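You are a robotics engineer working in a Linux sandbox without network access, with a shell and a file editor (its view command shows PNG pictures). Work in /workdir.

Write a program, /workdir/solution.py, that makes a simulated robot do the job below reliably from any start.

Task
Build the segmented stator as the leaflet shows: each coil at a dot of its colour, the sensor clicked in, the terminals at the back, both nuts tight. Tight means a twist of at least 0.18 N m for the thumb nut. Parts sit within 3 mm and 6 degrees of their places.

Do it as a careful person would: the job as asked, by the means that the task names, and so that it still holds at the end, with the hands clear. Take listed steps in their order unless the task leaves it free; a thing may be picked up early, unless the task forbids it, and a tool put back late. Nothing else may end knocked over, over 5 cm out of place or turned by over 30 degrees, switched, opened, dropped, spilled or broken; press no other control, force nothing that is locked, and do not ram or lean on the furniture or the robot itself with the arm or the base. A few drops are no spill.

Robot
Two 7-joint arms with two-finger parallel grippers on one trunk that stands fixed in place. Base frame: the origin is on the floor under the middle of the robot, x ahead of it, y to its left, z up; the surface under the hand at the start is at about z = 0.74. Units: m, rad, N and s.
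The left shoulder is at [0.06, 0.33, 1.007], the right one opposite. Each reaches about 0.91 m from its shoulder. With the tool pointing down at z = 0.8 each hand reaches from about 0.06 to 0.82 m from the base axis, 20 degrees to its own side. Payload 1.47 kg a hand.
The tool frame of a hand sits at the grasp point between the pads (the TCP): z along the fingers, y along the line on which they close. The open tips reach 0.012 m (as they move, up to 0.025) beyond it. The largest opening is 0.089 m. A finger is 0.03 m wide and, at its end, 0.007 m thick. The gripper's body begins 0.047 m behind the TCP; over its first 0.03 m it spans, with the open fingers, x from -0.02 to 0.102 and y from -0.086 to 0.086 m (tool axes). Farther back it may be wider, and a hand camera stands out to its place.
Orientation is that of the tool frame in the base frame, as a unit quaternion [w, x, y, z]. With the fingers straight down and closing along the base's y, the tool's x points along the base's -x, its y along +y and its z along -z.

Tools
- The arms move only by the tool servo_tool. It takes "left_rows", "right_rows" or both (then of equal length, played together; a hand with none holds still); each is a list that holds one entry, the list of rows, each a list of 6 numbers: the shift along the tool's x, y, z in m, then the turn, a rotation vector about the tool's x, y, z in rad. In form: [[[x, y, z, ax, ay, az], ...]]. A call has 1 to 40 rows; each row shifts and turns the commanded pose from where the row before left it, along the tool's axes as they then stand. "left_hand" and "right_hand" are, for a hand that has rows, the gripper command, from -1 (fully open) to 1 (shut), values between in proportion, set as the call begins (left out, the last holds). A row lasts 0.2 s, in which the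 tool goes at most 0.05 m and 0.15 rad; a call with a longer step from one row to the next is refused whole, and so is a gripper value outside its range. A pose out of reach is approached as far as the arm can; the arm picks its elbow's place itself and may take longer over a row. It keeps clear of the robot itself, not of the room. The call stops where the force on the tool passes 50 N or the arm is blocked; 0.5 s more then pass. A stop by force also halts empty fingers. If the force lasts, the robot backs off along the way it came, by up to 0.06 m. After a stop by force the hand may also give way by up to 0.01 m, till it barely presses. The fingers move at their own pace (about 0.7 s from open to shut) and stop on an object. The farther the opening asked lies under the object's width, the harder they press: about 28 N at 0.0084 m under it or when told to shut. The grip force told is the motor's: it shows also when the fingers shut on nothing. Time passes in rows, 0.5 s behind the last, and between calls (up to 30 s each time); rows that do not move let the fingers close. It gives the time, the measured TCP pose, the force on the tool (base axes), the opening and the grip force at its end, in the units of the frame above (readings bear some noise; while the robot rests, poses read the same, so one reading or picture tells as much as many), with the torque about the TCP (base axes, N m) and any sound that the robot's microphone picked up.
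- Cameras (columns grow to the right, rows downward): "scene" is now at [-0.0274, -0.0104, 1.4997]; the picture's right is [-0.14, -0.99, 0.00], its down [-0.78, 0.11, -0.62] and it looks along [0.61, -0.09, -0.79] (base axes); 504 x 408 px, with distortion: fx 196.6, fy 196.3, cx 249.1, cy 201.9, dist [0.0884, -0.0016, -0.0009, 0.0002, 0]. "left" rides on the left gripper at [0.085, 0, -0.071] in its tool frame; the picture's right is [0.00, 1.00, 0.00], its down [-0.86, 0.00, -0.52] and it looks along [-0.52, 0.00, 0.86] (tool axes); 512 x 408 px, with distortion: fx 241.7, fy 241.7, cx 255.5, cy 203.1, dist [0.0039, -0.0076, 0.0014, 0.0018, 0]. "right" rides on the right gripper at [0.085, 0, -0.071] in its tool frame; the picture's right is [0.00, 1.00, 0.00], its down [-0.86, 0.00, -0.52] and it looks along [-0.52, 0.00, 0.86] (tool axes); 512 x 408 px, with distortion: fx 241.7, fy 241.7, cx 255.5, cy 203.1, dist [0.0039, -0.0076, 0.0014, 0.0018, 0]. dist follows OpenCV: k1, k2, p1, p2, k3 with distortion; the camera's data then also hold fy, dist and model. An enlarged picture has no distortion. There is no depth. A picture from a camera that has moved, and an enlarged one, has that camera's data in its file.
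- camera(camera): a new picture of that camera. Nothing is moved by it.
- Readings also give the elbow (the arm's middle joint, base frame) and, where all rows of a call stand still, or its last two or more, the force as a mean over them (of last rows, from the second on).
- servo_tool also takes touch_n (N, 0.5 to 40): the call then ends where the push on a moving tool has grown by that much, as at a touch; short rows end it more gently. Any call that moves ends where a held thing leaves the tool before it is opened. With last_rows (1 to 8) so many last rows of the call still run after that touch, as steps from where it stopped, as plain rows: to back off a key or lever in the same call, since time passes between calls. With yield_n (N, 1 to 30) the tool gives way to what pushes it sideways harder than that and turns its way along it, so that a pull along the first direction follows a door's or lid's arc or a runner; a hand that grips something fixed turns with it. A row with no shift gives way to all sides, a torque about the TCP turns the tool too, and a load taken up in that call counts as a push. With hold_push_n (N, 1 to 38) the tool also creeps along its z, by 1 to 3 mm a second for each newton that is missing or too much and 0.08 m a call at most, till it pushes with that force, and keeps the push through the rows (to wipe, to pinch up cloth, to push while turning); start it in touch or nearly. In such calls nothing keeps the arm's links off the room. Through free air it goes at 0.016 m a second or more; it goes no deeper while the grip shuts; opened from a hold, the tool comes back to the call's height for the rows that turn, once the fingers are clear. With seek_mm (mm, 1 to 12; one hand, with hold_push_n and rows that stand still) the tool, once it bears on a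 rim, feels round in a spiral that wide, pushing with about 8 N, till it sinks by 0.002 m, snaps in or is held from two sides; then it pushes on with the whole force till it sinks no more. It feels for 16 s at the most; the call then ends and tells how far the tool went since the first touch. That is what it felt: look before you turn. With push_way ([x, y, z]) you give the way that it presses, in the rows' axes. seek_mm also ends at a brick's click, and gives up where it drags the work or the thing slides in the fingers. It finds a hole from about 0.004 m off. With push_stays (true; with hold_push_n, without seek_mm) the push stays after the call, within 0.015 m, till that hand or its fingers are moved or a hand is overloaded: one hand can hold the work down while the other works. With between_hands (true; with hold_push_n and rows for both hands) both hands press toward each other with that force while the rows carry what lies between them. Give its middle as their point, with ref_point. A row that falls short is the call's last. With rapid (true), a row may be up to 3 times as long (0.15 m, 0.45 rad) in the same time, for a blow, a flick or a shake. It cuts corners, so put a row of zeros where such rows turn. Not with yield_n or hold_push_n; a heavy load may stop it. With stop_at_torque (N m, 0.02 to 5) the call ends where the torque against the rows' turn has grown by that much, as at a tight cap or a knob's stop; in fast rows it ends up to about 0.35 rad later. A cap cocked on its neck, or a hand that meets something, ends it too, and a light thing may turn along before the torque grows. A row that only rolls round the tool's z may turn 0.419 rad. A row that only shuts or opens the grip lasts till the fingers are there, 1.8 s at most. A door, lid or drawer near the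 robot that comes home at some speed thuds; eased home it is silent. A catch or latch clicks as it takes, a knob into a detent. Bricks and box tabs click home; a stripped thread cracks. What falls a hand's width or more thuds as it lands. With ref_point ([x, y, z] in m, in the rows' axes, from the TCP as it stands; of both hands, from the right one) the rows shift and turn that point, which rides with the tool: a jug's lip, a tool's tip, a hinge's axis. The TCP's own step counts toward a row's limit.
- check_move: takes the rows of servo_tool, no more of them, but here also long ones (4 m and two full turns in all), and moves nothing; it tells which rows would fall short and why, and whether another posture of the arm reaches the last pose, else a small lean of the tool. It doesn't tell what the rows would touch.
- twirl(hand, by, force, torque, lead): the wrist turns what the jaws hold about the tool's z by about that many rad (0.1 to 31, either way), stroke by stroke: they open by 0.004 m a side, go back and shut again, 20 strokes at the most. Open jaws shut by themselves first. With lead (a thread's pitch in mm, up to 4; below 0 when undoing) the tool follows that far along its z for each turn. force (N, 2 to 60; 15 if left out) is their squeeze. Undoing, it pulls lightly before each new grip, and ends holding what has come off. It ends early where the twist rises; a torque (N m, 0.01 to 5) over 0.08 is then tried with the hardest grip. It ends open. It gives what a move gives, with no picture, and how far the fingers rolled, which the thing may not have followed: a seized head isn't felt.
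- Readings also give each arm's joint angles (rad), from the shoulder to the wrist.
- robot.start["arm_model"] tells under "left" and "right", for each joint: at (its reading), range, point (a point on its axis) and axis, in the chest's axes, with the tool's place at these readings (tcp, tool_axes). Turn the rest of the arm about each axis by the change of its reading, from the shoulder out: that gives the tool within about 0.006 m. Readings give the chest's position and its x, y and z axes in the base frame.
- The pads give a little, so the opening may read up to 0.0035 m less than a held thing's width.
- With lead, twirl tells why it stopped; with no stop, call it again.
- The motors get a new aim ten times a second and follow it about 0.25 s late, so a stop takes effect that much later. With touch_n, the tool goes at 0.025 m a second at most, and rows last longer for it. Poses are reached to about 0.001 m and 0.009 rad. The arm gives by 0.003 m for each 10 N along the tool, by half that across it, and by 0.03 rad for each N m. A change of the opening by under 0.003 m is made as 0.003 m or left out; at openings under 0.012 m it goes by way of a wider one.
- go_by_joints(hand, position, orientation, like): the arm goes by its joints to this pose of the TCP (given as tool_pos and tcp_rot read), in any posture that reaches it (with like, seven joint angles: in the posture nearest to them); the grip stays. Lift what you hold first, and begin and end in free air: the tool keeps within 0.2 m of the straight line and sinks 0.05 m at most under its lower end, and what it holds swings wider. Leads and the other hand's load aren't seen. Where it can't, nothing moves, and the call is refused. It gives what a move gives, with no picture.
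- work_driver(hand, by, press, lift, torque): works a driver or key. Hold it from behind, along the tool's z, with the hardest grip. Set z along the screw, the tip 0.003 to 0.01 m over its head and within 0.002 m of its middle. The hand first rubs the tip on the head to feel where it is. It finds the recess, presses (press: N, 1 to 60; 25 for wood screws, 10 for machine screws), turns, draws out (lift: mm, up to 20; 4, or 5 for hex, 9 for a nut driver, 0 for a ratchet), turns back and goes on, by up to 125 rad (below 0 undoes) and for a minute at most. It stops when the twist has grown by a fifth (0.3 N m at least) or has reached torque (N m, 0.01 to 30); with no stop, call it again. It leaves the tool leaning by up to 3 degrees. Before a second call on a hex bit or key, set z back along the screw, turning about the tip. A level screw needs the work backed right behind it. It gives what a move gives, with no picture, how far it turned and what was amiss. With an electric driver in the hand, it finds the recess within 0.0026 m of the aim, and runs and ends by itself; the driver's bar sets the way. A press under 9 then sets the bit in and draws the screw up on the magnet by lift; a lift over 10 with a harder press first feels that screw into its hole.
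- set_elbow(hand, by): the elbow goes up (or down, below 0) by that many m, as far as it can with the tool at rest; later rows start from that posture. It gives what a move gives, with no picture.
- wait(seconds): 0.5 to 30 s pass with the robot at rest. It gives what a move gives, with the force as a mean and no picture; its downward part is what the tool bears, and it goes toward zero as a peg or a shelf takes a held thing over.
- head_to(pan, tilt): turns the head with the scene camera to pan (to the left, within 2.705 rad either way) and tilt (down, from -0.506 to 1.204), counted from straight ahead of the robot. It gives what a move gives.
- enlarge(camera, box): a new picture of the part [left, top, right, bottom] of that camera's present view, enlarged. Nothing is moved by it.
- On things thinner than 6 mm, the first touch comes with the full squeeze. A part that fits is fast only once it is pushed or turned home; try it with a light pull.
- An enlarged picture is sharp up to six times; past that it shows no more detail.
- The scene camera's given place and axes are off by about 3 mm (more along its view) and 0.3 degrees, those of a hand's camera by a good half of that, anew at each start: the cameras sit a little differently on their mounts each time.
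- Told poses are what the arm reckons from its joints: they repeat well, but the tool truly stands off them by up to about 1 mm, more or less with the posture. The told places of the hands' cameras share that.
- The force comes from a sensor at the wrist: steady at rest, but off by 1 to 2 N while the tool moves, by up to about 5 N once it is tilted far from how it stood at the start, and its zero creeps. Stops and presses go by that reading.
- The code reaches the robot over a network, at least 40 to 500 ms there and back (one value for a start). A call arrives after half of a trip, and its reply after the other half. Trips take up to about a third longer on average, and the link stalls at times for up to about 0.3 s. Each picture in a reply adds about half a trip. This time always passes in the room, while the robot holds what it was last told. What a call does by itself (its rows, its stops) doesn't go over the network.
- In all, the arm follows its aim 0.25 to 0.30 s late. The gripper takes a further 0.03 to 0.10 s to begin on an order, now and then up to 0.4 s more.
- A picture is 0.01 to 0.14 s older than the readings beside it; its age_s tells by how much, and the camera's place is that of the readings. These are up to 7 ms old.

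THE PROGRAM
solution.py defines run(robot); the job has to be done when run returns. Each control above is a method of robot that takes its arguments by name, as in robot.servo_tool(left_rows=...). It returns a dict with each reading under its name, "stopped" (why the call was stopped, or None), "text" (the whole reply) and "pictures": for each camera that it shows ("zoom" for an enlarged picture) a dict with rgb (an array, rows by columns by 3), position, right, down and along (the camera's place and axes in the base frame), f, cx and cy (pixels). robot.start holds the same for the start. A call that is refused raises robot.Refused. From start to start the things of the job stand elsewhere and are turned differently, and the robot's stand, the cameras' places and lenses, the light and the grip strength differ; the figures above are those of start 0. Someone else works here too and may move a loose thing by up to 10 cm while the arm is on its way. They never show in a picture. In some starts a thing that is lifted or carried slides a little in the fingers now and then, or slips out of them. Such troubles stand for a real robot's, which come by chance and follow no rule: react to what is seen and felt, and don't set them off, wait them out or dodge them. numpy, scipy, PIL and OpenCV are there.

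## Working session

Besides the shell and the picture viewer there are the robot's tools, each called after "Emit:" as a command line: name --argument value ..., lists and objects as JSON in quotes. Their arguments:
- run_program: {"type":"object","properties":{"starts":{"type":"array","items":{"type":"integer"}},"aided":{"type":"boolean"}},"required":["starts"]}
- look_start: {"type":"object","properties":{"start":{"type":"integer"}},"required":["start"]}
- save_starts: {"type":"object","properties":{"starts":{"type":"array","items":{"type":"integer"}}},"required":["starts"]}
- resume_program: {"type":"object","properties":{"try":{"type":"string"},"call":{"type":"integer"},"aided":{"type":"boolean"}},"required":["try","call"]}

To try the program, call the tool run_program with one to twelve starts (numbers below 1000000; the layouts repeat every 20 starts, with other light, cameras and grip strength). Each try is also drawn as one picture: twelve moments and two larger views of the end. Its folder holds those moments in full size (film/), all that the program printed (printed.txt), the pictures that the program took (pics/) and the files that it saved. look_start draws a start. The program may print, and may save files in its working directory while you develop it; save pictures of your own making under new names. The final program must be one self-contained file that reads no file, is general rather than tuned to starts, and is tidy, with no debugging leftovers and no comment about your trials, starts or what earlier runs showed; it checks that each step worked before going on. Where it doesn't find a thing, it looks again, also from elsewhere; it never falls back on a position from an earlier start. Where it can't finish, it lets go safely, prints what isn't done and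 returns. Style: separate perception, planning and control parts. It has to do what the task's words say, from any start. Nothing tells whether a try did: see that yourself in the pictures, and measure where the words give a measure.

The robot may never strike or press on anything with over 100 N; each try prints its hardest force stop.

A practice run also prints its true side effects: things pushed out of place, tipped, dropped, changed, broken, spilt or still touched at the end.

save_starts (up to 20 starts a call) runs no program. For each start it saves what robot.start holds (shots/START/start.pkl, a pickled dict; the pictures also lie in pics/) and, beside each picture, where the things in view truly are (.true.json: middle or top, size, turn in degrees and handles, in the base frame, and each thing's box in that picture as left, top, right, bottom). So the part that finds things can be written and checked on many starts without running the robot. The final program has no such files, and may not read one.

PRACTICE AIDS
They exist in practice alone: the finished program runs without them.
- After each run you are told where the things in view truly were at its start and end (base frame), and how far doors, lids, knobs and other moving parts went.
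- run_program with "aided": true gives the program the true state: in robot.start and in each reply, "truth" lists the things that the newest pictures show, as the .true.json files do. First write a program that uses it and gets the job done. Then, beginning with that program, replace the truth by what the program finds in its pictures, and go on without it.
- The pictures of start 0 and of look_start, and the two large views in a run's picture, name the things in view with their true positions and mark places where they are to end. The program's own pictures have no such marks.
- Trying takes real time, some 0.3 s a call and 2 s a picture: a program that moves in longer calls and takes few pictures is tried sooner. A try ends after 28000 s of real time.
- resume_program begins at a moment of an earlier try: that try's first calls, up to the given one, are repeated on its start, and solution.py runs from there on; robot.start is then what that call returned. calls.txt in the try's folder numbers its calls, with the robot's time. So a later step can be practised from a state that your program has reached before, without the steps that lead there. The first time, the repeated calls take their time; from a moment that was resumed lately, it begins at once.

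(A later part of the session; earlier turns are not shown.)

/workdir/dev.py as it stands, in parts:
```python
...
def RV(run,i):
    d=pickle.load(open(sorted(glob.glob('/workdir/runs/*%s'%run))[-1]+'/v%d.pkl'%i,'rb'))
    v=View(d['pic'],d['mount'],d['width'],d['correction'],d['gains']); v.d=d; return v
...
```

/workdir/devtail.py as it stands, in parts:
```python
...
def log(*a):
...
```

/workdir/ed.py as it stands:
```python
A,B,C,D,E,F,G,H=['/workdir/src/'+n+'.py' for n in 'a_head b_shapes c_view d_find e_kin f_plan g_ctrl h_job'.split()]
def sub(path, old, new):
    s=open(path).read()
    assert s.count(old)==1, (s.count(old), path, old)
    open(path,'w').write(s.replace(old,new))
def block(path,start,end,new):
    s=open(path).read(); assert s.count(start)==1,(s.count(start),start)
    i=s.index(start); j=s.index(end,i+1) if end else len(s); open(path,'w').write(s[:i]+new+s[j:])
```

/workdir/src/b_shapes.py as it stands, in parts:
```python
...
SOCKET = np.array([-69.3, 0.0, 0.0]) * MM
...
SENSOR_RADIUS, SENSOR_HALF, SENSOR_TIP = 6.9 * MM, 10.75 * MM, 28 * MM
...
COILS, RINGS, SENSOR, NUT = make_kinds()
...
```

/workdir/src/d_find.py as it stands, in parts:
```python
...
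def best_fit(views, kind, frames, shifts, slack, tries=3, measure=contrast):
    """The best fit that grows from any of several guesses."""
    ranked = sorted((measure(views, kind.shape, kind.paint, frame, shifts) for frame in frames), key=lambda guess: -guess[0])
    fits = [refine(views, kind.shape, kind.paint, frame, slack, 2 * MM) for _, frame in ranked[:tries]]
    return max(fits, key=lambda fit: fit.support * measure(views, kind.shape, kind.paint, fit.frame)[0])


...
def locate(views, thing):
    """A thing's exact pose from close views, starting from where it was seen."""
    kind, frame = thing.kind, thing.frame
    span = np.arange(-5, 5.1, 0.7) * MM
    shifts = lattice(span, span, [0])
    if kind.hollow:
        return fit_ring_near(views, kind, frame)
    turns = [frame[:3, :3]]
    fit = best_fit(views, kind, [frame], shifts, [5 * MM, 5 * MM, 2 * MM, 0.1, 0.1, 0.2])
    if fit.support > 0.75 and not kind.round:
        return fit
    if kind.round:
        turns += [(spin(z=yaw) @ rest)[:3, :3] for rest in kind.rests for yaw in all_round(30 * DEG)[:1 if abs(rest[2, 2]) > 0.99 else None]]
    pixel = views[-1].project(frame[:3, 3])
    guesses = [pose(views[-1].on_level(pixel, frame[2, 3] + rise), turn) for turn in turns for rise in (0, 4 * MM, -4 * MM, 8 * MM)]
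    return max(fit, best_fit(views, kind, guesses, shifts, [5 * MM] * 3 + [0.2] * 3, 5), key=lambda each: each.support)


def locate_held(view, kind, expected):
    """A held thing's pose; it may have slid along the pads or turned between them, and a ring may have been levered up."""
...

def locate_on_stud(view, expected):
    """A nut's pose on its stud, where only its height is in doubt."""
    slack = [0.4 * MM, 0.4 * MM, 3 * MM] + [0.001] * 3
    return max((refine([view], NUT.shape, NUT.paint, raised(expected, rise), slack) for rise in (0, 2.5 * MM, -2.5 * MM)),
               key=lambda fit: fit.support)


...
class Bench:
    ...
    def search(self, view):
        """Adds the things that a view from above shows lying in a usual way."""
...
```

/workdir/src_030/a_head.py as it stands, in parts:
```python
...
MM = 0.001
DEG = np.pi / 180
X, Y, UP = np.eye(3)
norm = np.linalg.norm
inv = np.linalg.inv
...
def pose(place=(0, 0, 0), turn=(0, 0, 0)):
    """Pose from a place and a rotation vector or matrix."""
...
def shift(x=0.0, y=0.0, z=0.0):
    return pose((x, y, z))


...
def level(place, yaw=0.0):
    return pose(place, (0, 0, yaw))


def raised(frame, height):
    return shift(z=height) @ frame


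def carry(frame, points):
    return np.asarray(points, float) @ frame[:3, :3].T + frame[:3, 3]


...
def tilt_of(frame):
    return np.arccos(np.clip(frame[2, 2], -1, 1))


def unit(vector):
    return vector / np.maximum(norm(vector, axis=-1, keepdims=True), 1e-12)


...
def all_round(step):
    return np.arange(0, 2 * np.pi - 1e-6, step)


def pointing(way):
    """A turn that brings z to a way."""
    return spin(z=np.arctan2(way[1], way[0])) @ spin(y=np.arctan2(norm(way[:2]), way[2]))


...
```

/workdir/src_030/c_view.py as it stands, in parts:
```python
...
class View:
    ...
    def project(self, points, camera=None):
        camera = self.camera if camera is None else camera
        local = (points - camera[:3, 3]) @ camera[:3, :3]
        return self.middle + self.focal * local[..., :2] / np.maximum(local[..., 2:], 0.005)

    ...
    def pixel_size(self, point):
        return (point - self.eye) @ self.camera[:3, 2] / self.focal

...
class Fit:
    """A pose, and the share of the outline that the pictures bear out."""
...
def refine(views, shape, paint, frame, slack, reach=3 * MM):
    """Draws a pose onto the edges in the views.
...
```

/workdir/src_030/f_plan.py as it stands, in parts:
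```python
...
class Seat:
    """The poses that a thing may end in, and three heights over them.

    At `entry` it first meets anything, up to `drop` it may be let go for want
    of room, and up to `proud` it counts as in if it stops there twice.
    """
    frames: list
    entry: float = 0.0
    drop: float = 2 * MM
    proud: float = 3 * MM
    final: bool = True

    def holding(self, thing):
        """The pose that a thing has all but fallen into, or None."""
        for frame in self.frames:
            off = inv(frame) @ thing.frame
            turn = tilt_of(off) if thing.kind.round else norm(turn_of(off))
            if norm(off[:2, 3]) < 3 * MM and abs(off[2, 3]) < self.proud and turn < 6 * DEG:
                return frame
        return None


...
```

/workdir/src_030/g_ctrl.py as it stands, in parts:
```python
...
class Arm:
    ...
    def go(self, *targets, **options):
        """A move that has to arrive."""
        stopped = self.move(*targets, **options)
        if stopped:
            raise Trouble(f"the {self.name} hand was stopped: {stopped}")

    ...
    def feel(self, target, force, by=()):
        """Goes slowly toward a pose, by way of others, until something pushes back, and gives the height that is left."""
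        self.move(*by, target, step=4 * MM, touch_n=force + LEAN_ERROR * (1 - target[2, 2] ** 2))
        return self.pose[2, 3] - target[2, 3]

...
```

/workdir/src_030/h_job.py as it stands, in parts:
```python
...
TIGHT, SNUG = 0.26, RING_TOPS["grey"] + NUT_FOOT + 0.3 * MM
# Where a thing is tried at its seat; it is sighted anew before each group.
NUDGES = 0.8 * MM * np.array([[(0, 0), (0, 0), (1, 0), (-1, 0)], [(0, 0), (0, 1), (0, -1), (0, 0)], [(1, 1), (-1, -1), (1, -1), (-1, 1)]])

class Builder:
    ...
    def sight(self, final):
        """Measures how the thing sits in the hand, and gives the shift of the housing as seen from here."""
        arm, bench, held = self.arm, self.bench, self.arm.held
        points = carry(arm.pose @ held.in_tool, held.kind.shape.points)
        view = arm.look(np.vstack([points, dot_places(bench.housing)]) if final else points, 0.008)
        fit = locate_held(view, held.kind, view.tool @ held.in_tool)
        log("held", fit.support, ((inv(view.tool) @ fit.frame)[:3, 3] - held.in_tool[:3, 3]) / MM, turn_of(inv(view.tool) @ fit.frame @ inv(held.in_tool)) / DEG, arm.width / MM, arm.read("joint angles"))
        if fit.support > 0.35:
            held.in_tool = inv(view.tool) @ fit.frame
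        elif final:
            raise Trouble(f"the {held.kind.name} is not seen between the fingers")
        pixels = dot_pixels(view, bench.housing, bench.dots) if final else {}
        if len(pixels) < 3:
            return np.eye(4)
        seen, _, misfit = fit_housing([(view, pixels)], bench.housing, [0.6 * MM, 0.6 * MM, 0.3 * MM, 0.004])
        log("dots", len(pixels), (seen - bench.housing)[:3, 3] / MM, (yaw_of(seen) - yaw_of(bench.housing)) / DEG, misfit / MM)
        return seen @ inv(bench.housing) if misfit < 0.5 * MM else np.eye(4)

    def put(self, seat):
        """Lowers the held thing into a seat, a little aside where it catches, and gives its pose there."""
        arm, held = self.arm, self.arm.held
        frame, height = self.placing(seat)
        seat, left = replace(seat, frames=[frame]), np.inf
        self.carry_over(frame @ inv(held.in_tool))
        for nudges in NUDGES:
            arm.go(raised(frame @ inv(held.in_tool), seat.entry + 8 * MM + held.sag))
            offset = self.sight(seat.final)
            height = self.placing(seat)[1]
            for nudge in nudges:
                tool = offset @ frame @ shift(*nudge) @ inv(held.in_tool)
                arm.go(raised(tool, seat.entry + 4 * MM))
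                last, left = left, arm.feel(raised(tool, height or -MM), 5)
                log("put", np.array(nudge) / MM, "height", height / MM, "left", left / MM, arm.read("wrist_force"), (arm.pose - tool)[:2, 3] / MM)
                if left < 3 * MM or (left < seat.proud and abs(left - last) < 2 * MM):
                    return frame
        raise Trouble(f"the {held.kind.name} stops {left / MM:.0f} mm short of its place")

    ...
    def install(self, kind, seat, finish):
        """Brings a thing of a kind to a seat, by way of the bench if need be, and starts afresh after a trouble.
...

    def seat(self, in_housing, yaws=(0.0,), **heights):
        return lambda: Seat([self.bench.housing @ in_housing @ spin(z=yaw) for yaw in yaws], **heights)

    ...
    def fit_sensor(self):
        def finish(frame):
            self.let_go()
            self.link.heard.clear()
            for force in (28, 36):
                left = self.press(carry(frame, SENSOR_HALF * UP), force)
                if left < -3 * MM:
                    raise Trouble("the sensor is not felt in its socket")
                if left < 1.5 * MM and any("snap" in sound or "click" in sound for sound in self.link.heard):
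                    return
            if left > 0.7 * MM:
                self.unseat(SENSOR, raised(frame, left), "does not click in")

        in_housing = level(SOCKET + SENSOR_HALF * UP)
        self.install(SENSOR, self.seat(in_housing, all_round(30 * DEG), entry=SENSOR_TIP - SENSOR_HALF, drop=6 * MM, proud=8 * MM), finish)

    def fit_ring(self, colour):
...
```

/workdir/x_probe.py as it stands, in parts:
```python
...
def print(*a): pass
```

Emit:
run_program --starts '[408,417]' --aided true

```text
start 408: the program ran to its end; ended at 752 s after 424 calls; force stops 0; side effects: none; picture: runs/035_start408/film.png
truly, at the start (base frame, m): red coil segment middle [0.247, 0.151, 0.77], turned 4.0 degrees; red coil segment middle [0.251, 0.093, 0.77], turned 7.0 degrees; yellow coil segment middle [0.303, 0.155, 0.77], turned 1.0 degrees; yellow coil segment middle [0.307, 0.097, 0.77], turned 4.0 degrees; blue coil segment middle [0.359, 0.16, 0.77], turned -2.0 degrees; blue coil segment middle [0.363, 0.102, 0.77], turned 1.0 degrees; red coil segment middle [0.256, 0.035, 0.77], turned 10.0 degrees; red coil segment middle [0.261, -0.023, 0.77], turned 13.0 degrees; yellow coil segment middle [0.312, 0.04, 0.77], turned 7.0 degrees; yellow coil segment middle [0.316, -0.018, 0.77], turned 10.0 degrees; blue coil segment middle [0.368, 0.044, 0.77], turned 4.0 degrees; blue coil segment middle [0.372, -0.014, 0.77], turned 7.0 degrees; black bus ring middle [0.323, -0.452, 0.756], turned -94.0 degrees; red bus ring middle [0.316, -0.632, 0.768], turned -94.0 degrees; yellow bus ring middle [0.534, -0.451, 0.767], turned 162.0 degrees; blue bus ring middle [0.5, -0.742, 0.762], turned 110.0 degrees
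truly, at the end (base frame, m): red coil segment middle [0.247, 0.151, 0.77], turned 4.0 degrees; red coil segment middle [0.251, 0.093, 0.77], turned 7.0 degrees; yellow coil segment middle [0.303, 0.155, 0.77], turned 1.0 degrees; yellow coil segment middle [0.307, 0.097, 0.77], turned 4.0 degrees; blue coil segment middle [0.359, 0.16, 0.77], turned -2.0 degrees; blue coil segment middle [0.363, 0.102, 0.77], turned 1.0 degrees; red coil segment middle [0.256, 0.035, 0.77], turned 10.0 degrees; red coil segment middle [0.261, -0.023, 0.77], turned 13.0 degrees; yellow coil segment middle [0.312, 0.04, 0.77], turned 7.0 degrees; yellow coil segment middle [0.316, -0.018, 0.77], turned 10.0 degrees; blue coil segment middle [0.368, 0.044, 0.77], turned 4.0 degrees; blue coil segment middle [0.372, -0.014, 0.77], turned 7.0 degrees; black bus ring middle [0.323, -0.453, 0.756], turned -94.0 degrees; red bus ring middle [0.316, -0.633, 0.768], turned -94.0 degrees; yellow bus ring middle [0.534, -0.451, 0.767], turned 162.0 degrees; blue bus ring middle [0.5, -0.743, 0.762], turned 110.0 degrees

start 417: the program ran to its end; ended at 986 s after 460 calls; force stops 0; side effects: none; picture: runs/035_start417/film.png
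truly, at the start (base frame, m): red coil segment middle [0.421, 0.313, 0.77], turned -5.0 degrees; red coil segment middle [0.417, 0.255, 0.77], turned -2.0 degrees; yellow coil segment middle [0.477, 0.309, 0.77], turned -8.0 degrees; yellow coil segment middle [0.472, 0.251, 0.77], turned -5.0 degrees; blue coil segment middle [0.533, 0.304, 0.77], turned -11.0 degrees; blue coil segment middle [0.528, 0.246, 0.77], turned -8.0 degrees; red coil segment middle [0.412, 0.198, 0.77], turned 1.0 degrees; red coil segment middle [0.407, 0.14, 0.77], turned 4.0 degrees; yellow coil segment middle [0.468, 0.193, 0.77], turned -2.0 degrees; yellow coil segment middle [0.463, 0.135, 0.77], turned 1.0 degrees; blue coil segment middle [0.524, 0.189, 0.77], turned -5.0 degrees; blue coil segment middle [0.519, 0.131, 0.77], turned -2.0 degrees; black bus ring middle [0.435, -0.302, 0.756], turned -88.0 degrees; red bus ring middle [0.423, -0.506, 0.768], turned -164.0 degrees; yellow bus ring middle [0.624, -0.246, 0.766], turned -16.0 degrees; blue bus ring middle [0.673, -0.547, 0.763], turned 29.0 degrees
truly, at the end (base frame, m): red coil segment middle [0.421, 0.313, 0.77], turned -5.0 degrees; red coil segment middle [0.417, 0.255, 0.77], turned -2.0 degrees; yellow coil segment middle [0.477, 0.309, 0.77], turned -8.0 degrees; yellow coil segment middle [0.472, 0.251, 0.77], turned -5.0 degrees; blue coil segment middle [0.533, 0.304, 0.77], turned -11.0 degrees; blue coil segment middle [0.528, 0.246, 0.77], turned -8.0 degrees; red coil segment middle [0.412, 0.198, 0.77], turned 1.0 degrees; red coil segment middle [0.407, 0.14, 0.77], turned 4.0 degrees; yellow coil segment middle [0.468, 0.193, 0.77], turned -2.0 degrees; yellow coil segment middle [0.463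, 0.135, 0.77], turned 1.0 degrees; blue coil segment middle [0.524, 0.189, 0.77], turned -5.0 degrees; blue coil segment middle [0.519, 0.131, 0.77], turned -2.0 degrees; black bus ring middle [0.435, -0.302, 0.756], turned -88.0 degrees; red bus ring middle [0.423, -0.506, 0.768], turned -164.0 degrees; yellow bus ring middle [0.624, -0.246, 0.766], turned -16.0 degrees; blue bus ring middle [0.673, -0.547, 0.763], turned 29.0 degrees
```

```bash
cd /workdir; cat > t24.py <<'E'
import re,sys,glob,numpy as np
for d in sorted(glob.glob('runs/%s*'%sys.argv[1])):
    print('==',d); G={}
    def flush():
        if G:
            for x in range(-2,3): print('     ',' '.join('%5.1f'%G.get((x,y),np.nan) for y in range(-2,3)))
            G.clear()
    for l in open(d+'/log.txt'):
        t=l.partition('] ')[2].strip()
        if t.startswith('P '):
            w=t.split(); G[int(float(w[1])),int(float(w[2]))]=float(re.search(r'depth (\S+)',t)[1])
        elif re.match('PROBE|SEEK|held|TROUBLE|FAILED|seen sensor|grip',t):
            flush(); print(re.sub(r'\[(-?[0-9.]+, ){6}-?[0-9.]+\]','',t)[:330 if 'SEEK' in t else 200])
    flush()
E
python t24.py 035
```

```text
== runs/035_start408
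seen sensor <[266.5, -178.4, 750.4] y-115.2 t88.7> 0.8605 [-0.79, 0.43, 0.53]
grip sensor right 10 10.00 left 0.34 width 4.00 [0.2, 0.2, 0.2] 
held 1.00 [1.88, 0.7, -1.72] [-0.05, -0.55, -0.02] 4.00 
seen sensor <[343.6, -336.3, 746.0] y121.8 t88.8> 0.8760 [-1.37, -1.29, -1.38]
grip sensor right 1.95 1.95 left 0.52 width 13.50 [0.3, -1.0, -0.8] 
held 1.00 [1.56, 0.67, -0.02] [0.07, 4.33, 0.11] 13.50 
PROBE config a tool z [0.61, -0.35, -0.71] fit tip [2.47, -2.12, 1.2] offset [-0.21, 0.26, 0.17] truth [] at [375.93, -209.81, 799.3]
       -4.6  -0.9   0.4  -2.0  -5.0
       -2.0   1.3   3.8   1.4  -3.2
       -0.8   2.1   4.4   3.0  -0.6
       -2.6   0.7   2.0   1.0  -2.7
       -5.0  -3.0  -0.9  -4.1  -5.6
held 0.7333 [0.82, 0.69, 0.08] [-0.08, 0.1, -0.08] 13.50 
SEEK 2.50 0 to [7.25, -1.63, 8.26] 13.90 [-0.4, -1.2, -0.2] stopped in row 2 (right hand): it sank and bears again, or is held from two sides; the commanded pose is now the measured one | stopped in row 2 (right hand): it sank and bears again, or is held from two sides; the commanded pose is now the measured one
held 0.7931 [3.41, 0.4, 0.01] [-0.83, -1.68, -0.84] 13.90 
SEEK 0 -2.50 to [-5.05, -6.23, -2.14] 13.90 [-0.5, -0.8, 0.0] stopped in row 2 (right hand): it sank and bears again, or is held from two sides; the commanded pose is now the measured one | stopped in row 2 (right hand): it sank and bears again, or is held from two sides; the commanded pose is now the measured one
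held 0.7931 [5.77, 0.9, -0.55] [-0.42, -4.07, -0.45] 13.90 
SEEK -2.50 1 to [-8.05, -6.93, -4.14] 13.90 [-0.2, -1.1, 7.8] None |
held 0.50 [1.19, 0.75, 1.06] [0.06, -0.08, 0.06] 13.90 
held 0.63 [6.0, 0.76, -0.99] [0.54, -5.04, 0.53] 13.90 
seen sensor <[226.7, -312.0, 748.3] y91.5 t89.5> 0.93 [-3.29, -1.98, 0.92]
grip sensor right 1.00 1.52 left 0.8936 width 13.50 [-0.2, 0.3, -1.8] 
held 1.00 [1.98, 0.75, -0.3] [-0.05, -0.1, 0.04] 13.50 
PROBE config b tool z [0.61, -0.35, -0.71] fit tip [-0.96, 1.46, -1.18] offset [-0.23, 0.35, -0.3] truth [] at [375.93, -209.81, 799.3]
       -1.4  -1.3  -0.7  -1.2  -1.4
       -1.3   5.1   3.7   5.6  -1.6
        4.2   3.5   3.9   1.5  -1.8
        4.5  -1.3  -0.9   1.2  -1.6
        4.9   5.2   5.4  -1.3  -1.6
held 0.8889 [1.6, 0.98, -0.32] [-0.12, 0.13, 0.13] 13.50 
SEEK 2.50 0 to [0.6, 1.12, 0.85] 13.50 [-0.6, -0.3, 0.4] stopped in row 2 (right hand): it sank and bears again, or is held from two sides; the commanded pose is now the measured one | stopped in row 2 (right hand): it sank and bears again, or is held from two sides; the commanded pose is now the measured one
held 0.8846 [1.76, 0.61, -0.4] [0.06, 0.21, -0.06] 13.50 
SEEK 0 -2.50 to [-0.3, 0.02, 0.65] 13.50 [-0.5, -0.5, 0.0] stopped in row 2 (right hand): it sank and bears again, or is held from two sides; the commanded pose is now the measured one | stopped in row 2 (right hand): it sank and bears again, or is held from two sides; the commanded pose is now the measured one
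held 0.8846 [1.45, 0.72, -1.02] [-0.01, 0.26, 0.01] 13.50 
SEEK -2.50 1 to [0.9, -1.08, 11.85] 13.90 [2.1, 2.4, 4.5] None |
held 0.67 [-2.5, 1.04, -4.51] [1.41, -25.62, -0.79] 13.90 
held 0.7037 [-1.69, 0.64, -5.28] [0.78, -14.48, -0.64] 13.90 
seen sensor <[230.2, -311.1, 746.5] y-90.6 t93.9> 1.00 [0.18, -1.13, -0.89]
grip sensor right 1.67 2.99 left 0.00 width 13.50 [-0.8, 0.4, -1.6] 
held 1.00 [2.46, 0.41, 1.83] [0.67, 13.85, 0.89] 13.50 
PROBE config a tool z [0.71, -0.41, -0.57] fit tip [8.4, -4.68, 1.78] offset [-0.39, 0.23, 0.06] truth [] at [375.93, -209.81, 799.3]
       -0.2   4.6   4.7   5.4   4.6
       -0.5   3.5   4.4   4.1   4.8
       -0.5   4.4  -0.3   4.8   1.6
       -0.4  -0.4   4.5   4.9  -0.2
       -0.4  -0.3  -0.5  -0.0  -0.3
held 1.00 [2.53, 0.55, 1.83] [0.3, 13.84, 0.38] 13.50 
SEEK 2.50 0 to [0.41, 2.7, -1.41] 13.50 [-0.4, -0.4, 0.1] stopped in row 2 (right hand): it sank and bears again, or is held from two sides; the commanded pose is now the measured one | stopped in row 2 (right hand): it sank and bears again, or is held from two sides; the commanded pose is now the measured one
held 0.8056 [2.9, 0.49, -0.01] [0.03, -0.31, 0.11] 13.50 
SEEK 0 -2.50 to [0.11, -1.0, -0.31] 13.50 [-0.2, 0.5, -0.6] stopped in row 2 (right hand): it sank and bears again, or is held from two sides; the commanded pose is now the measured one | stopped in row 2 (right hand): it sank and bears again, or is held from two sides; the commanded pose is now the measured one
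held 0.7500 [3.94, 0.88, -1.43] [-0.52, -3.3, -0.72] 13.50 
SEEK -2.50 1 to [-9.59, -2.6, -4.41] 13.90 [-0.7, 0.4, -0.3] stopped in row 2 (right hand): it sank and bears again, or is held from two sides; the commanded pose is now the measured one | stopped in row 2 (right hand): it sank and bears again, or is held from two sides; the commanded pose is now the measured one
held 0.95 [6.39, 0.78, -1.36] [0.38, -21.12, 1.2] 13.90 
held 0.98 [7.27, 0.75, -1.74] [0.43, -19.63, 0.01] 13.50 
FAILED aside the sensor can't be put in place as it is held
held 0.98 [-0.06, -0.02, 0.09] [0.0, 0.03, 0.03] 13.50 
== runs/035_start417
seen sensor <[378.2, -103.8, 746.2] y13.6 t90.8> 0.8603 [-0.58, 1.32, -3.2]
grip sensor left 1.00 1.42 left 0.42 width 14.10 [0.3, 0.0, 0.4] 
held 1.00 [0.09, -0.28, 0.03] [-0.08, 3.76, -0.09] 14.10 
PROBE config a tool z [0.71, 0.0, -0.71] fit tip [1.92, 0.23, 0.1] offset [0.32, 0.21, 0.15] truth [] at [525.49, -58.89, 797.57]
       -1.7  -1.6  -1.5  -1.6  -1.5
       -1.8   4.1   4.0   2.8  -2.0
       -1.7   5.1   5.9   3.8  -1.7
        4.4  -0.4   3.8   4.5  -1.8
        0.4   0.8   4.4   3.8   3.5
held 1.00 [0.06, -0.37, 0.1] [0.09, 3.71, 0.07] 14.10 
SEEK 2.50 0 to [2.08, 1.37, 0.52] 14.10 [-6.3, -2.6, 9.9] None |
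held 1.00 [1.26, -0.5, 0.41] [-0.18, 5.38, -0.16] 14.10 
SEEK 0 -2.50 to [7.48, -0.53, 8.82] 14.10 [1.0, -0.3, 1.4] stopped in row 2 (left hand): it sank and bears again, or is held from two sides; the commanded pose is now the measured one | stopped in row 2 (left hand): it sank and bears again, or is held from two sides; the commanded pose is now the measured one
held 0.94 [3.03, 0.06, -0.31] [-0.67, -1.09, -0.67] 14.10 
SEEK -2.50 1 to [-13.92, 8.77, -34.78] 13.70 [0.4, -0.1, 1.3] stopped in row 2 (left hand): it sank and bears again, or is held from two sides; the commanded pose is now the measured one | stopped in row 2 (left hand): it sank and bears again, or is held from two sides; the commanded pose is now the measured one
held 0.8710 [3.57, -0.15, -0.62] [-0.78, -2.38, -0.78] 13.70 
held 0.95 [3.25, -0.26, -3.39] [-0.1, -18.29, -0.05] 13.70 
seen sensor <[470.6, -43.8, 745.4] y-56.5 t93.3> 0.93 [0.6, 1.22, -0.32]
grip sensor left 1.00 1.42 left -0.23 width 13.70 [0.2, 0.5, 0.3] 
held 1.00 [1.88, -0.3, 0.08] [-0.03, -0.08, 0.03] 13.70 
PROBE config b tool z [0.71, 0.0, -0.71] fit tip [-1.23, -0.28, -1.39] offset [0.0, 0.0, 0.0] truth [] at [525.49, -58.89, 797.57]
       -2.7   4.2   4.9   4.6  -2.7
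       -2.7   4.6   5.5  -2.3   4.9
       -2.6   4.2   4.9   3.8  -2.2
       -2.6  -2.6   3.7  -2.6   4.2
       -2.4  -2.7  -2.5   4.5   5.2
held 0.93 [2.09, -0.17, -0.41] [0.14, 0.18, -0.14] 14.10 
SEEK 2.50 0 to [1.94, 0.4, 1.04] 13.70 [-0.3, 0.0, 9.5] None |
held 0.93 [1.5, -0.26, -1.3] [0.19, 0.26, -0.19] 14.10 
SEEK 0 -2.50 to [-6.46, -11.3, -6.76] 14.10 [0.4, 0.2, 0.4] stopped in row 2 (left hand): it sank and bears again, or is held from two sides; the commanded pose is now the measured one | stopped in row 2 (left hand): it sank and bears again, or is held from two sides; the commanded pose is now the measured one
held 0.62 [-4.19, -0.17, -1.42] [0.72, -21.05, -0.48] 14.10 
SEEK -2.50 1 to [-6.86, -6.3, -2.46] 13.70 [1.2, 0.4, 1.0] stopped in row 2 (left hand): it sank and bears again, or is held from two sides; the commanded pose is now the measured one | stopped in row 2 (left hand): it sank and bears again, or is held from two sides; the commanded pose is now the measured one
held 0.8077 [-0.74, -0.34, -5.21] [-1.45, -32.51, 0.86] 13.70 
held 0.8846 [-0.19, -0.31, -5.61] [-1.63, -33.4, 0.88] 13.70 
FAILED aside the sensor can't be put in place as it is held
held 0.8077 [0.08, 0.08, -0.1] [-0.08, -0.14, 0.02] 13.70 
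seen sensor <[467.0, -47.4, 758.8] y-0.6 t0.9> 0.42 [-2.96, -2.44, -8.01]
TROUBLE the sensor is no longer where it was seen
seen sensor <[463.8, -47.6, 745.5] y178.6 t88.4> 0.98 [0.55, -0.29, -0.67]
grip sensor left 3.00 3.00 left -0.58 width 13.70 [-0.2, 1.2, -0.2] 
held 0.96 [0.55, -0.17, -0.72] [-0.07, 0.68, 0.07] 13.70 
seen sensor <[458.6, 9.7, 746.9] y-153.5 t89.1> 0.92 [-1.38, -0.33, 1.18]
grip sensor left 1.00 1.42 left 0.62 width 14.10 [0.9, 0.1, 1.0] 
held 1.00 [0.19, -0.26, 2.3] [-0.28, 11.51, -0.23] 14.10 
PROBE config a tool z [0.71, 0.0, -0.7] fit tip [7.35, 0.13, -0.92] offset [0.65, -0.15, 0.51] truth [] at [525.49, -58.89, 797.57]
       -2.9  -0.2   5.5   4.7  -2.7
       -2.6   0.1   3.5   1.8  -2.9
       -2.6   2.7   4.2   2.2  -3.0
       -0.1  -2.3   2.5  -3.1  -2.6
        4.5  -0.0  -2.6   3.9  -2.8
held 1.00 [-0.65, -0.14, 1.63] [-0.35, 4.27, -0.34] 14.10 
SEEK 2.50 0 to [1.12, 1.62, 1.19] 14.10 [-3.9, -6.3, 10.4] None |
held 1.00 [-0.21, -0.41, 1.35] [-0.33, 4.38, -0.31] 14.10 
SEEK 0 -2.50 to [7.52, 5.22, 13.19] 14.10 [3.0, 4.2, 7.4] None |
held 0.90 [2.95, -0.04, 0.87] [-0.44, -1.91, -0.45] 14.10 
SEEK -2.50 1 to [-13.88, -8.98, -36.21] 13.70 [0.6, 0.8, 1.2] stopped in row 2 (left hand): it sank and bears again, or is held from two sides; the commanded pose is now the measured one | stopped in row 2 (left hand): it sank and bears again, or is held from two sides; the commanded pose is now the measured one
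held 0.90 [3.15, -0.05, 0.28] [-0.96, -3.68, -0.97] 13.70 
held 0.59 [6.13, -0.38, -2.07] [0.14, 5.99, 0.12] 13.70 
```

```bash
cd /workdir; cat > t25.py <<'E'
from dev import *
import re
for d in sorted(glob.glob('runs/02[5-9]*')+glob.glob('runs/03*')):
    if not glob.glob(d+'/log.txt'): continue
    out=[]; first=False
    for l in open(d+'/log.txt'):
        if 'grip sensor' in l: first=True
        m=re.search(r' v(\d+)\] held',l)
        if not m: continue
        v=RV(d.split('/')[1],int(m[1])); n,it,w=v.d['held']
        if n!='sensor': continue
        e=v.tool@it; f=locate_held(v,SENSOR,e)
        facing=unit(carry(inv(e),v.eye))[2]
        end=SENSOR_HALF*UP*(1 if facing>0.5 else -1)
        s=(v.project(carry(f.frame,end))-v.project(carry(e,end)))*v.pixel_size(carry(e,end))/MM
        out.append('%s%s%.1f(%.1f)'%('*' if first else '','a' if facing>0.5 else 'b',norm(s),f.support)); first=False
    if out: print(d[5:],*out)
E
python t25.py
```

```text
025_start201 *b0.5(0.9)
025_start206 *b1.6(0.9)
025_start208 *a0.4(0.9) *b0.0(0.9)
026_start300 *a0.9(1.0)
026_start303 *b0.3(0.9)
026_start304 *b0.4(1.0) *a0.3(0.9)
026_start305 *a0.2(1.0)
026_start307 *b1.2(0.6) b0.4(1.0) *b0.7(1.0)
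026_start310 *a0.6(0.7)
026_start312 *a1.8(0.6) *b2.3(0.5) b0.4(0.8)
026_start314 *a1.5(0.7) *b4.1(1.0)
028_start102 *a0.7(1.0) a0.4(1.0)
028_start116 *a1.4(0.8) a1.8(0.9) a1.7(1.0)
029_start118 *b0.5(0.9) b0.1(1.0)
030_start402 *b0.2(1.0)
030_start409 *b0.5(0.9)
030_start411 *b0.8(0.9)
030_start413 *a0.9(1.0) *b1.3(0.7)
030_start415 *b1.1(1.0)
030_start416 *b0.4(0.9)
030_start417 *a0.3(1.0) a1.0(0.9)
030_start418 *a0.9(1.0) *b1.0(0.9)
030_start419 *b1.3(0.9) *a2.1(1.0) *b0.5(0.9) *b0.4(0.9)
035_start408 *a1.2(1.0) *a0.8(1.0) a0.9(0.7) a3.1(0.8) a5.3(0.8) a1.8(0.5) a5.4(0.6) *b1.5(1.0) b1.4(0.9) b1.2(0.9) b0.8(0.9) b6.3(0.7) b5.4(0.7) *a0.8(1.0) a0.9(1.0) a2.4(0.8) a3.0(0.8) a8.0(1.0) a8.3(1.0) a0.0(1.0)
035_start417 *a0.7(1.0) a0.7(1.0) a0.6(1.0) a2.5(0.9) a3.0(0.9) a4.0(0.9) *b1.6(1.0) b1.4(0.9) b0.5(0.9) b5.1(0.6) b6.1(0.8) b6.1(0.9) a0.1(0.8) *b0.2(1.0) *a0.7(1.0) a0.4(1.0) a0.5(1.0) a3.3(0.9) a3.4(0.9) a2.7(0.6)
```

```bash
cd /workdir; python - <<'E'
from ed import *
sub(D,'''def locate_on_stud(''','''def confirm_held_sensor(view, expected):
    """One picture does not tell the held sensor's tilt, so the end that faces the camera only bears out its expected pose."""
    fit = locate_held(view, SENSOR, expected)
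    end = SENSOR_HALF * UP * (1 if unit(carry(inv(expected), view.eye))[2] > 0.5 else -1)
    gap = norm(view.project(carry(fit.frame, end)) - view.project(carry(expected, end))) * view.pixel_size(expected[:3, 3])
    return Fit(expected, fit.support * (gap < 2.5 * MM))


def locate_on_stud(''')
sub(D,'''    return max(fit, best_fit(views, kind, guesses, shifts, [5 * MM] * 3 + [0.2] * 3, 5), key=lambda each: each.support)
''','''    fit = max(fit, best_fit(views, kind, guesses, shifts, [5 * MM] * 3 + [0.2] * 3, 5), key=lambda each: each.support)
    if kind is SENSOR and abs(tilt_of(fit.frame) - 90 * DEG) < 5 * DEG:
        lying = shift(*fit.frame[:3, 3]) @ pointing(fit.frame[:3, 2] * (1, 1, 0))
        return refine(views, kind.shape, kind.paint, lying, [2 * MM] * 3 + [1e-4, 1e-4, 0.05], 2 * MM)
    return fit
''')
sub(H,'''        fit = locate_held(view, held.kind, view.tool @ held.in_tool)
''','''        expected = view.tool @ held.in_tool
        fit = confirm_held_sensor(view, expected) if held.kind is SENSOR else locate_held(view, held.kind, expected)
''')
sub(H,'is not seen between the fingers"','is not seen as it should be between the fingers"')
sub(H,'''                tool = offset @ frame @ shift(*nudge) @ inv(held.in_tool)
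                arm.go(raised(tool, seat.entry + 4 * MM))
                last, left = left, arm.feel(raised(tool, height or -MM), 5)
''','''                tool = offset @ frame @ shift(*seat.play * nudge) @ inv(held.in_tool)
                arm.go(raised(tool, seat.entry + 4 * MM))
                creeping = [raised(tool, each) for each in seat.entry + np.arange(3, -5, -1) * MM if each > height]
                last, left = left, arm.feel(raised(tool, height or -MM), 5, creeping)
''')
sub(H,'log("put", np.array(nudge) / MM,','log("put", seat.play * nudge / MM,')
sub(H,"NUDGES = 0.8 * MM * np.array(","NUDGES = np.array(")
sub(H,"# Where a thing is tried at its seat; it is sighted anew before each group.","# Where a thing is tried at its seat, in units of the seat's play; it is sighted anew before each group.")
sub(F,'''    """The poses that a thing may end in, and three heights over them.
''','''    """The poses that a thing may end in, its play in them, and three heights over them.
''')
sub(F,'''    frames: list
    entry''','''    frames: list
    play: float = 0.8 * MM
    entry''')
sub(H,"def seat(self, in_housing, yaws=(0.0,), **heights):","def seat(self, in_housing, yaws=(0.0,), **measures):")
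sub(H,"for yaw in yaws], **heights)","for yaw in yaws], **measures)")
sub(H,'''        in_housing = level(SOCKET + SENSOR_HALF * UP)
        self.install(SENSOR, self.seat(in_housing, all_round(30 * DEG), entry=SENSOR_TIP - SENSOR_HALF, drop=6 * MM, proud=8 * MM), finish)
''','''        measures = dict(play=1.5 * MM, entry=SENSOR_TIP - SENSOR_HALF, drop=6 * MM, proud=8 * MM)
        self.install(SENSOR, self.seat(level(SOCKET + SENSOR_HALF * UP), all_round(30 * DEG), **measures), finish)
''')
E
f() { sed -E 's/\[(-?[0-9.]+, ){6}-?[0-9.]+\]//; s/^\[[0-9]+ /[/' | grep -vE "check|late|then|dots|post" | cut -c1-140; }
awk '/ c101 /{p=1} / c123 /{p=0} p' runs/030_start409/log.txt | head -14| f; echo; awk '/ c446 /{p=1} /STATE blue_coil_in_slot_8/{p=0} p' runs/030_start409/log.txt | f; echo; awk '/STATE left_th/{p=1} /STATE right_th/{p=0} p' runs/030_start413/log.txt | f | head -12
```

```text
[c101 v40] found yellow coil <[417.3, 68.9, 755.6] y5.6 t89.4> 0.7243 [0.44, 0.0738, 0.7663]
[c106 v42] seen red coil <[354.6, 69.2, 755.4] y9.5 t90.0> 0.7006 [-0.46, -0.24, -0.69]
[c110 v42] grip red coil left 12.00 12.73 left 0.98 width 19.50 [0.0, -0.4, 0.3] 
[c114 v43] held 0.8178 [0.28, -0.06, -0.15] [0.27, -0.3, -0.2] 19.50 
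[c116 v43] put [0.0, 0.0] height 4.00 left 0.8538 [-0.7, 0.9, -2.0] [-0.19, -0.76]
[c122 v45] seen red coil <[370.5, 0.7, 773.9] y-17.4 t7.1> 0.04 [-4.53, 10.75, 7.64]
[c122 v45] TROUBLE the red coil is no longer where it was seen

[c446 v112] found blue coil <[284.7, -247.0, 752.0] y-95.5 t89.8> 0.8182 [0.2849, -0.2704, 0.7603]
[c451 v114] seen blue coil <[284.4, -247.1, 752.1] y-95.0 t89.5> 0.7456 [-0.23, -0.11, -0.23]
[c455 v114] grip blue coil left 7.58 9.14 left 0.04 width 52.00 [0.4, -1.0, 1.0] 
[c459 v115] held 0.8049 [-0.055, 0.0546, 0.8703] [0.68, -0.33, -0.07] 52.00 
[c461 v115] put [0.0, 0.0] height 4.00 left 0.10 [-0.1, 0.3, -1.4] [0.54, -0.69]
[c467 v117] seen blue coil <[371.0, -203.1, 749.3] y-11.0 t90.0> 0.8623 [-3.97, 1.93, -0.79]
[c471 v117] grip blue coil left 6.70 6.70 left -0.87 width 24.80 [-0.2, -0.2, -0.4] 
[c476 v118] held 0.8372 [0.0592, -0.4035, 0.7909] [-0.4929, -0.1245, 0.8377] 24.80 
[c478 v118] put [0.0, 0.0] height 0.00 left 0.64 [0.1, 0.2, 3.8] [0.46, -0.95]
[c486 v120] seen blue coil <[435.7, 180.0, 769.8] y-1.9 t0.0> 0.8706 [-0.5142, 0.2608, 0.7192]
[c491 v120] grip blue coil left 0.60 1.85 left -2.13 width 24.00 [0.3, -0.6, 0.3] 
[c492 v120] TROUBLE the blue coil can't be put in place as it is held
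[c496 v121] held 0.8592 [0.26, -0.02, 0.06] [-0.01, 0.02, -0.07] 24.00 
[c498 v121] put [0.0, 0.0] height 0.00 left 0.50 [-0.4, -0.3, 3.0] [0.09, -0.51]
[c506 v123] seen blue coil <[595.3, 19.3, 765.6] y-0.2 t0.0> 0.8750 [0.29, -0.73, -0.7]
[c511 v123] grip blue coil left 0.60 1.85 left -2.07 width 24.00 [-0.3, -0.3, 0.1] 
[c512 v123] TROUBLE the blue coil can't be put in place as it is held
[c516 v124] held 0.8794 [0.28, 0.01, 0.43] [-0.02, -0.01, -0.05] 24.00 
[c518 v124] put [0.0, 0.0] height 0.00 left 0.38 [0.0, -0.1, 0.2] [0.25, -0.14]
[c524 v126] seen blue coil <[595.1, 19.7, 765.9] y-0.2 t0.0> 0.8894 [0.13, -0.31, -0.4]
[c528 v126] grip blue coil left 0.60 1.85 left -0.17 width 24.00 [0.1, -0.1, 0.6] 
[c533 v127] held 0.8322 [0.0645, -0.1198, 0.7721] [0.04, -0.02, 0.09] 24.00 
[c535 v127] put [0.0, 0.0] height 9.00 left -0.49 [1.0, 2.2, -0.5] [0.14, -0.26]
[c539 v127] press -0.20 [-0.1, -0.4, 0.8] []

[c466 v96] STATE left_thumb_nut
[c471 v98] seen thumb nut <[285.5, -48.6, 753.8] y-64.7 t1.6> 0.93 [-1.51, -1.33, -1.68]
[c475 v98] grip thumb nut right 0.00 0.00 left -0.49 width 25.50 [-0.5, -0.1, 1.1] 
[c479 v99] held 0.8876 [-1.29, -0.6, -0.76] [0.17, -0.19, 0.0] 25.50 
[c481 v99] put [0.0, 0.0] height 0.00 left 0.36 [1.0, 0.8, 0.9] [1.24, 0.46]
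[c482 v99] twirl 20 <[494.8, -45.0, 864.3] y148.1 t179.2> None fingers rolled: 16.406 strokes: 6
[c483 v100] nut 56.32 1.00
[c484 v100] twirl 18.99 <[495.0, -44.3, 863.1] y67.4 t179.2> None fingers rolled: 15.708 strokes: 6
[c485 v101] nut 53.84 1.00
[c486 v101] twirl 3.38 <[495.1, -44.5, 863.0] y-90.0 t179.0> None fingers rolled: 3.386 strokes: 3
[c487 v102] nut 53.23 0.99
```

```bash
cd /workdir && ls && wc -l src/*.py && cat build.sh
```

```text
base0.py
build.sh
cal1.py
data
dev.py
devtail.py
dimfit.py
ed.py
explore2.py
explore3.py
explore4.py
hs.sh
kin_test.py
meas.py
mont.py
my
off.py
pics
reach0.py
runs
shots
sm.py
solution.py
src
src_021
src_022
src_026
src_029
src_030
src_old
start0
t1.py
t10.py
t11.py
t12.py
t13.py
t14.py
t15.py
t16.py
t17.py
t18.py
t19.py
t2.py
t20.py
t21.py
t22.py
t23.py
t24.py
t25.py
t3.py
t4.py
t5.py
t6.py
t7.py
t8.py
t9.py
vv.py
x1.py
x2.py
x_drop.py
x_lay.py
x_many.py
x_now.py
x_probe.py
   111 src/a_head.py
   372 src/b_shapes.py
   233 src/c_view.py
   495 src/d_find.py
    98 src/e_kin.py
   328 src/f_plan.py
   146 src/g_ctrl.py
   564 src/h_job.py
  2347 total
#!/bin/bash
# ./build.sh [extra.py]  -> dev build ; ./build.sh final -> clean build
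cd /workdir
if [ "$1" = final ]; then cat src/*.py | grep -vE '^\s*(for .*: )?log\(' > solution.py; else cat src/*.py devtail.py $1 > solution.py; fi
python -c "
import time;t=time.time();exec(open('/workdir/solution.py').read());print('ok',round(time.time()-t,1),'s',len(open('/workdir/solution.py').readlines()),'lines')"
```

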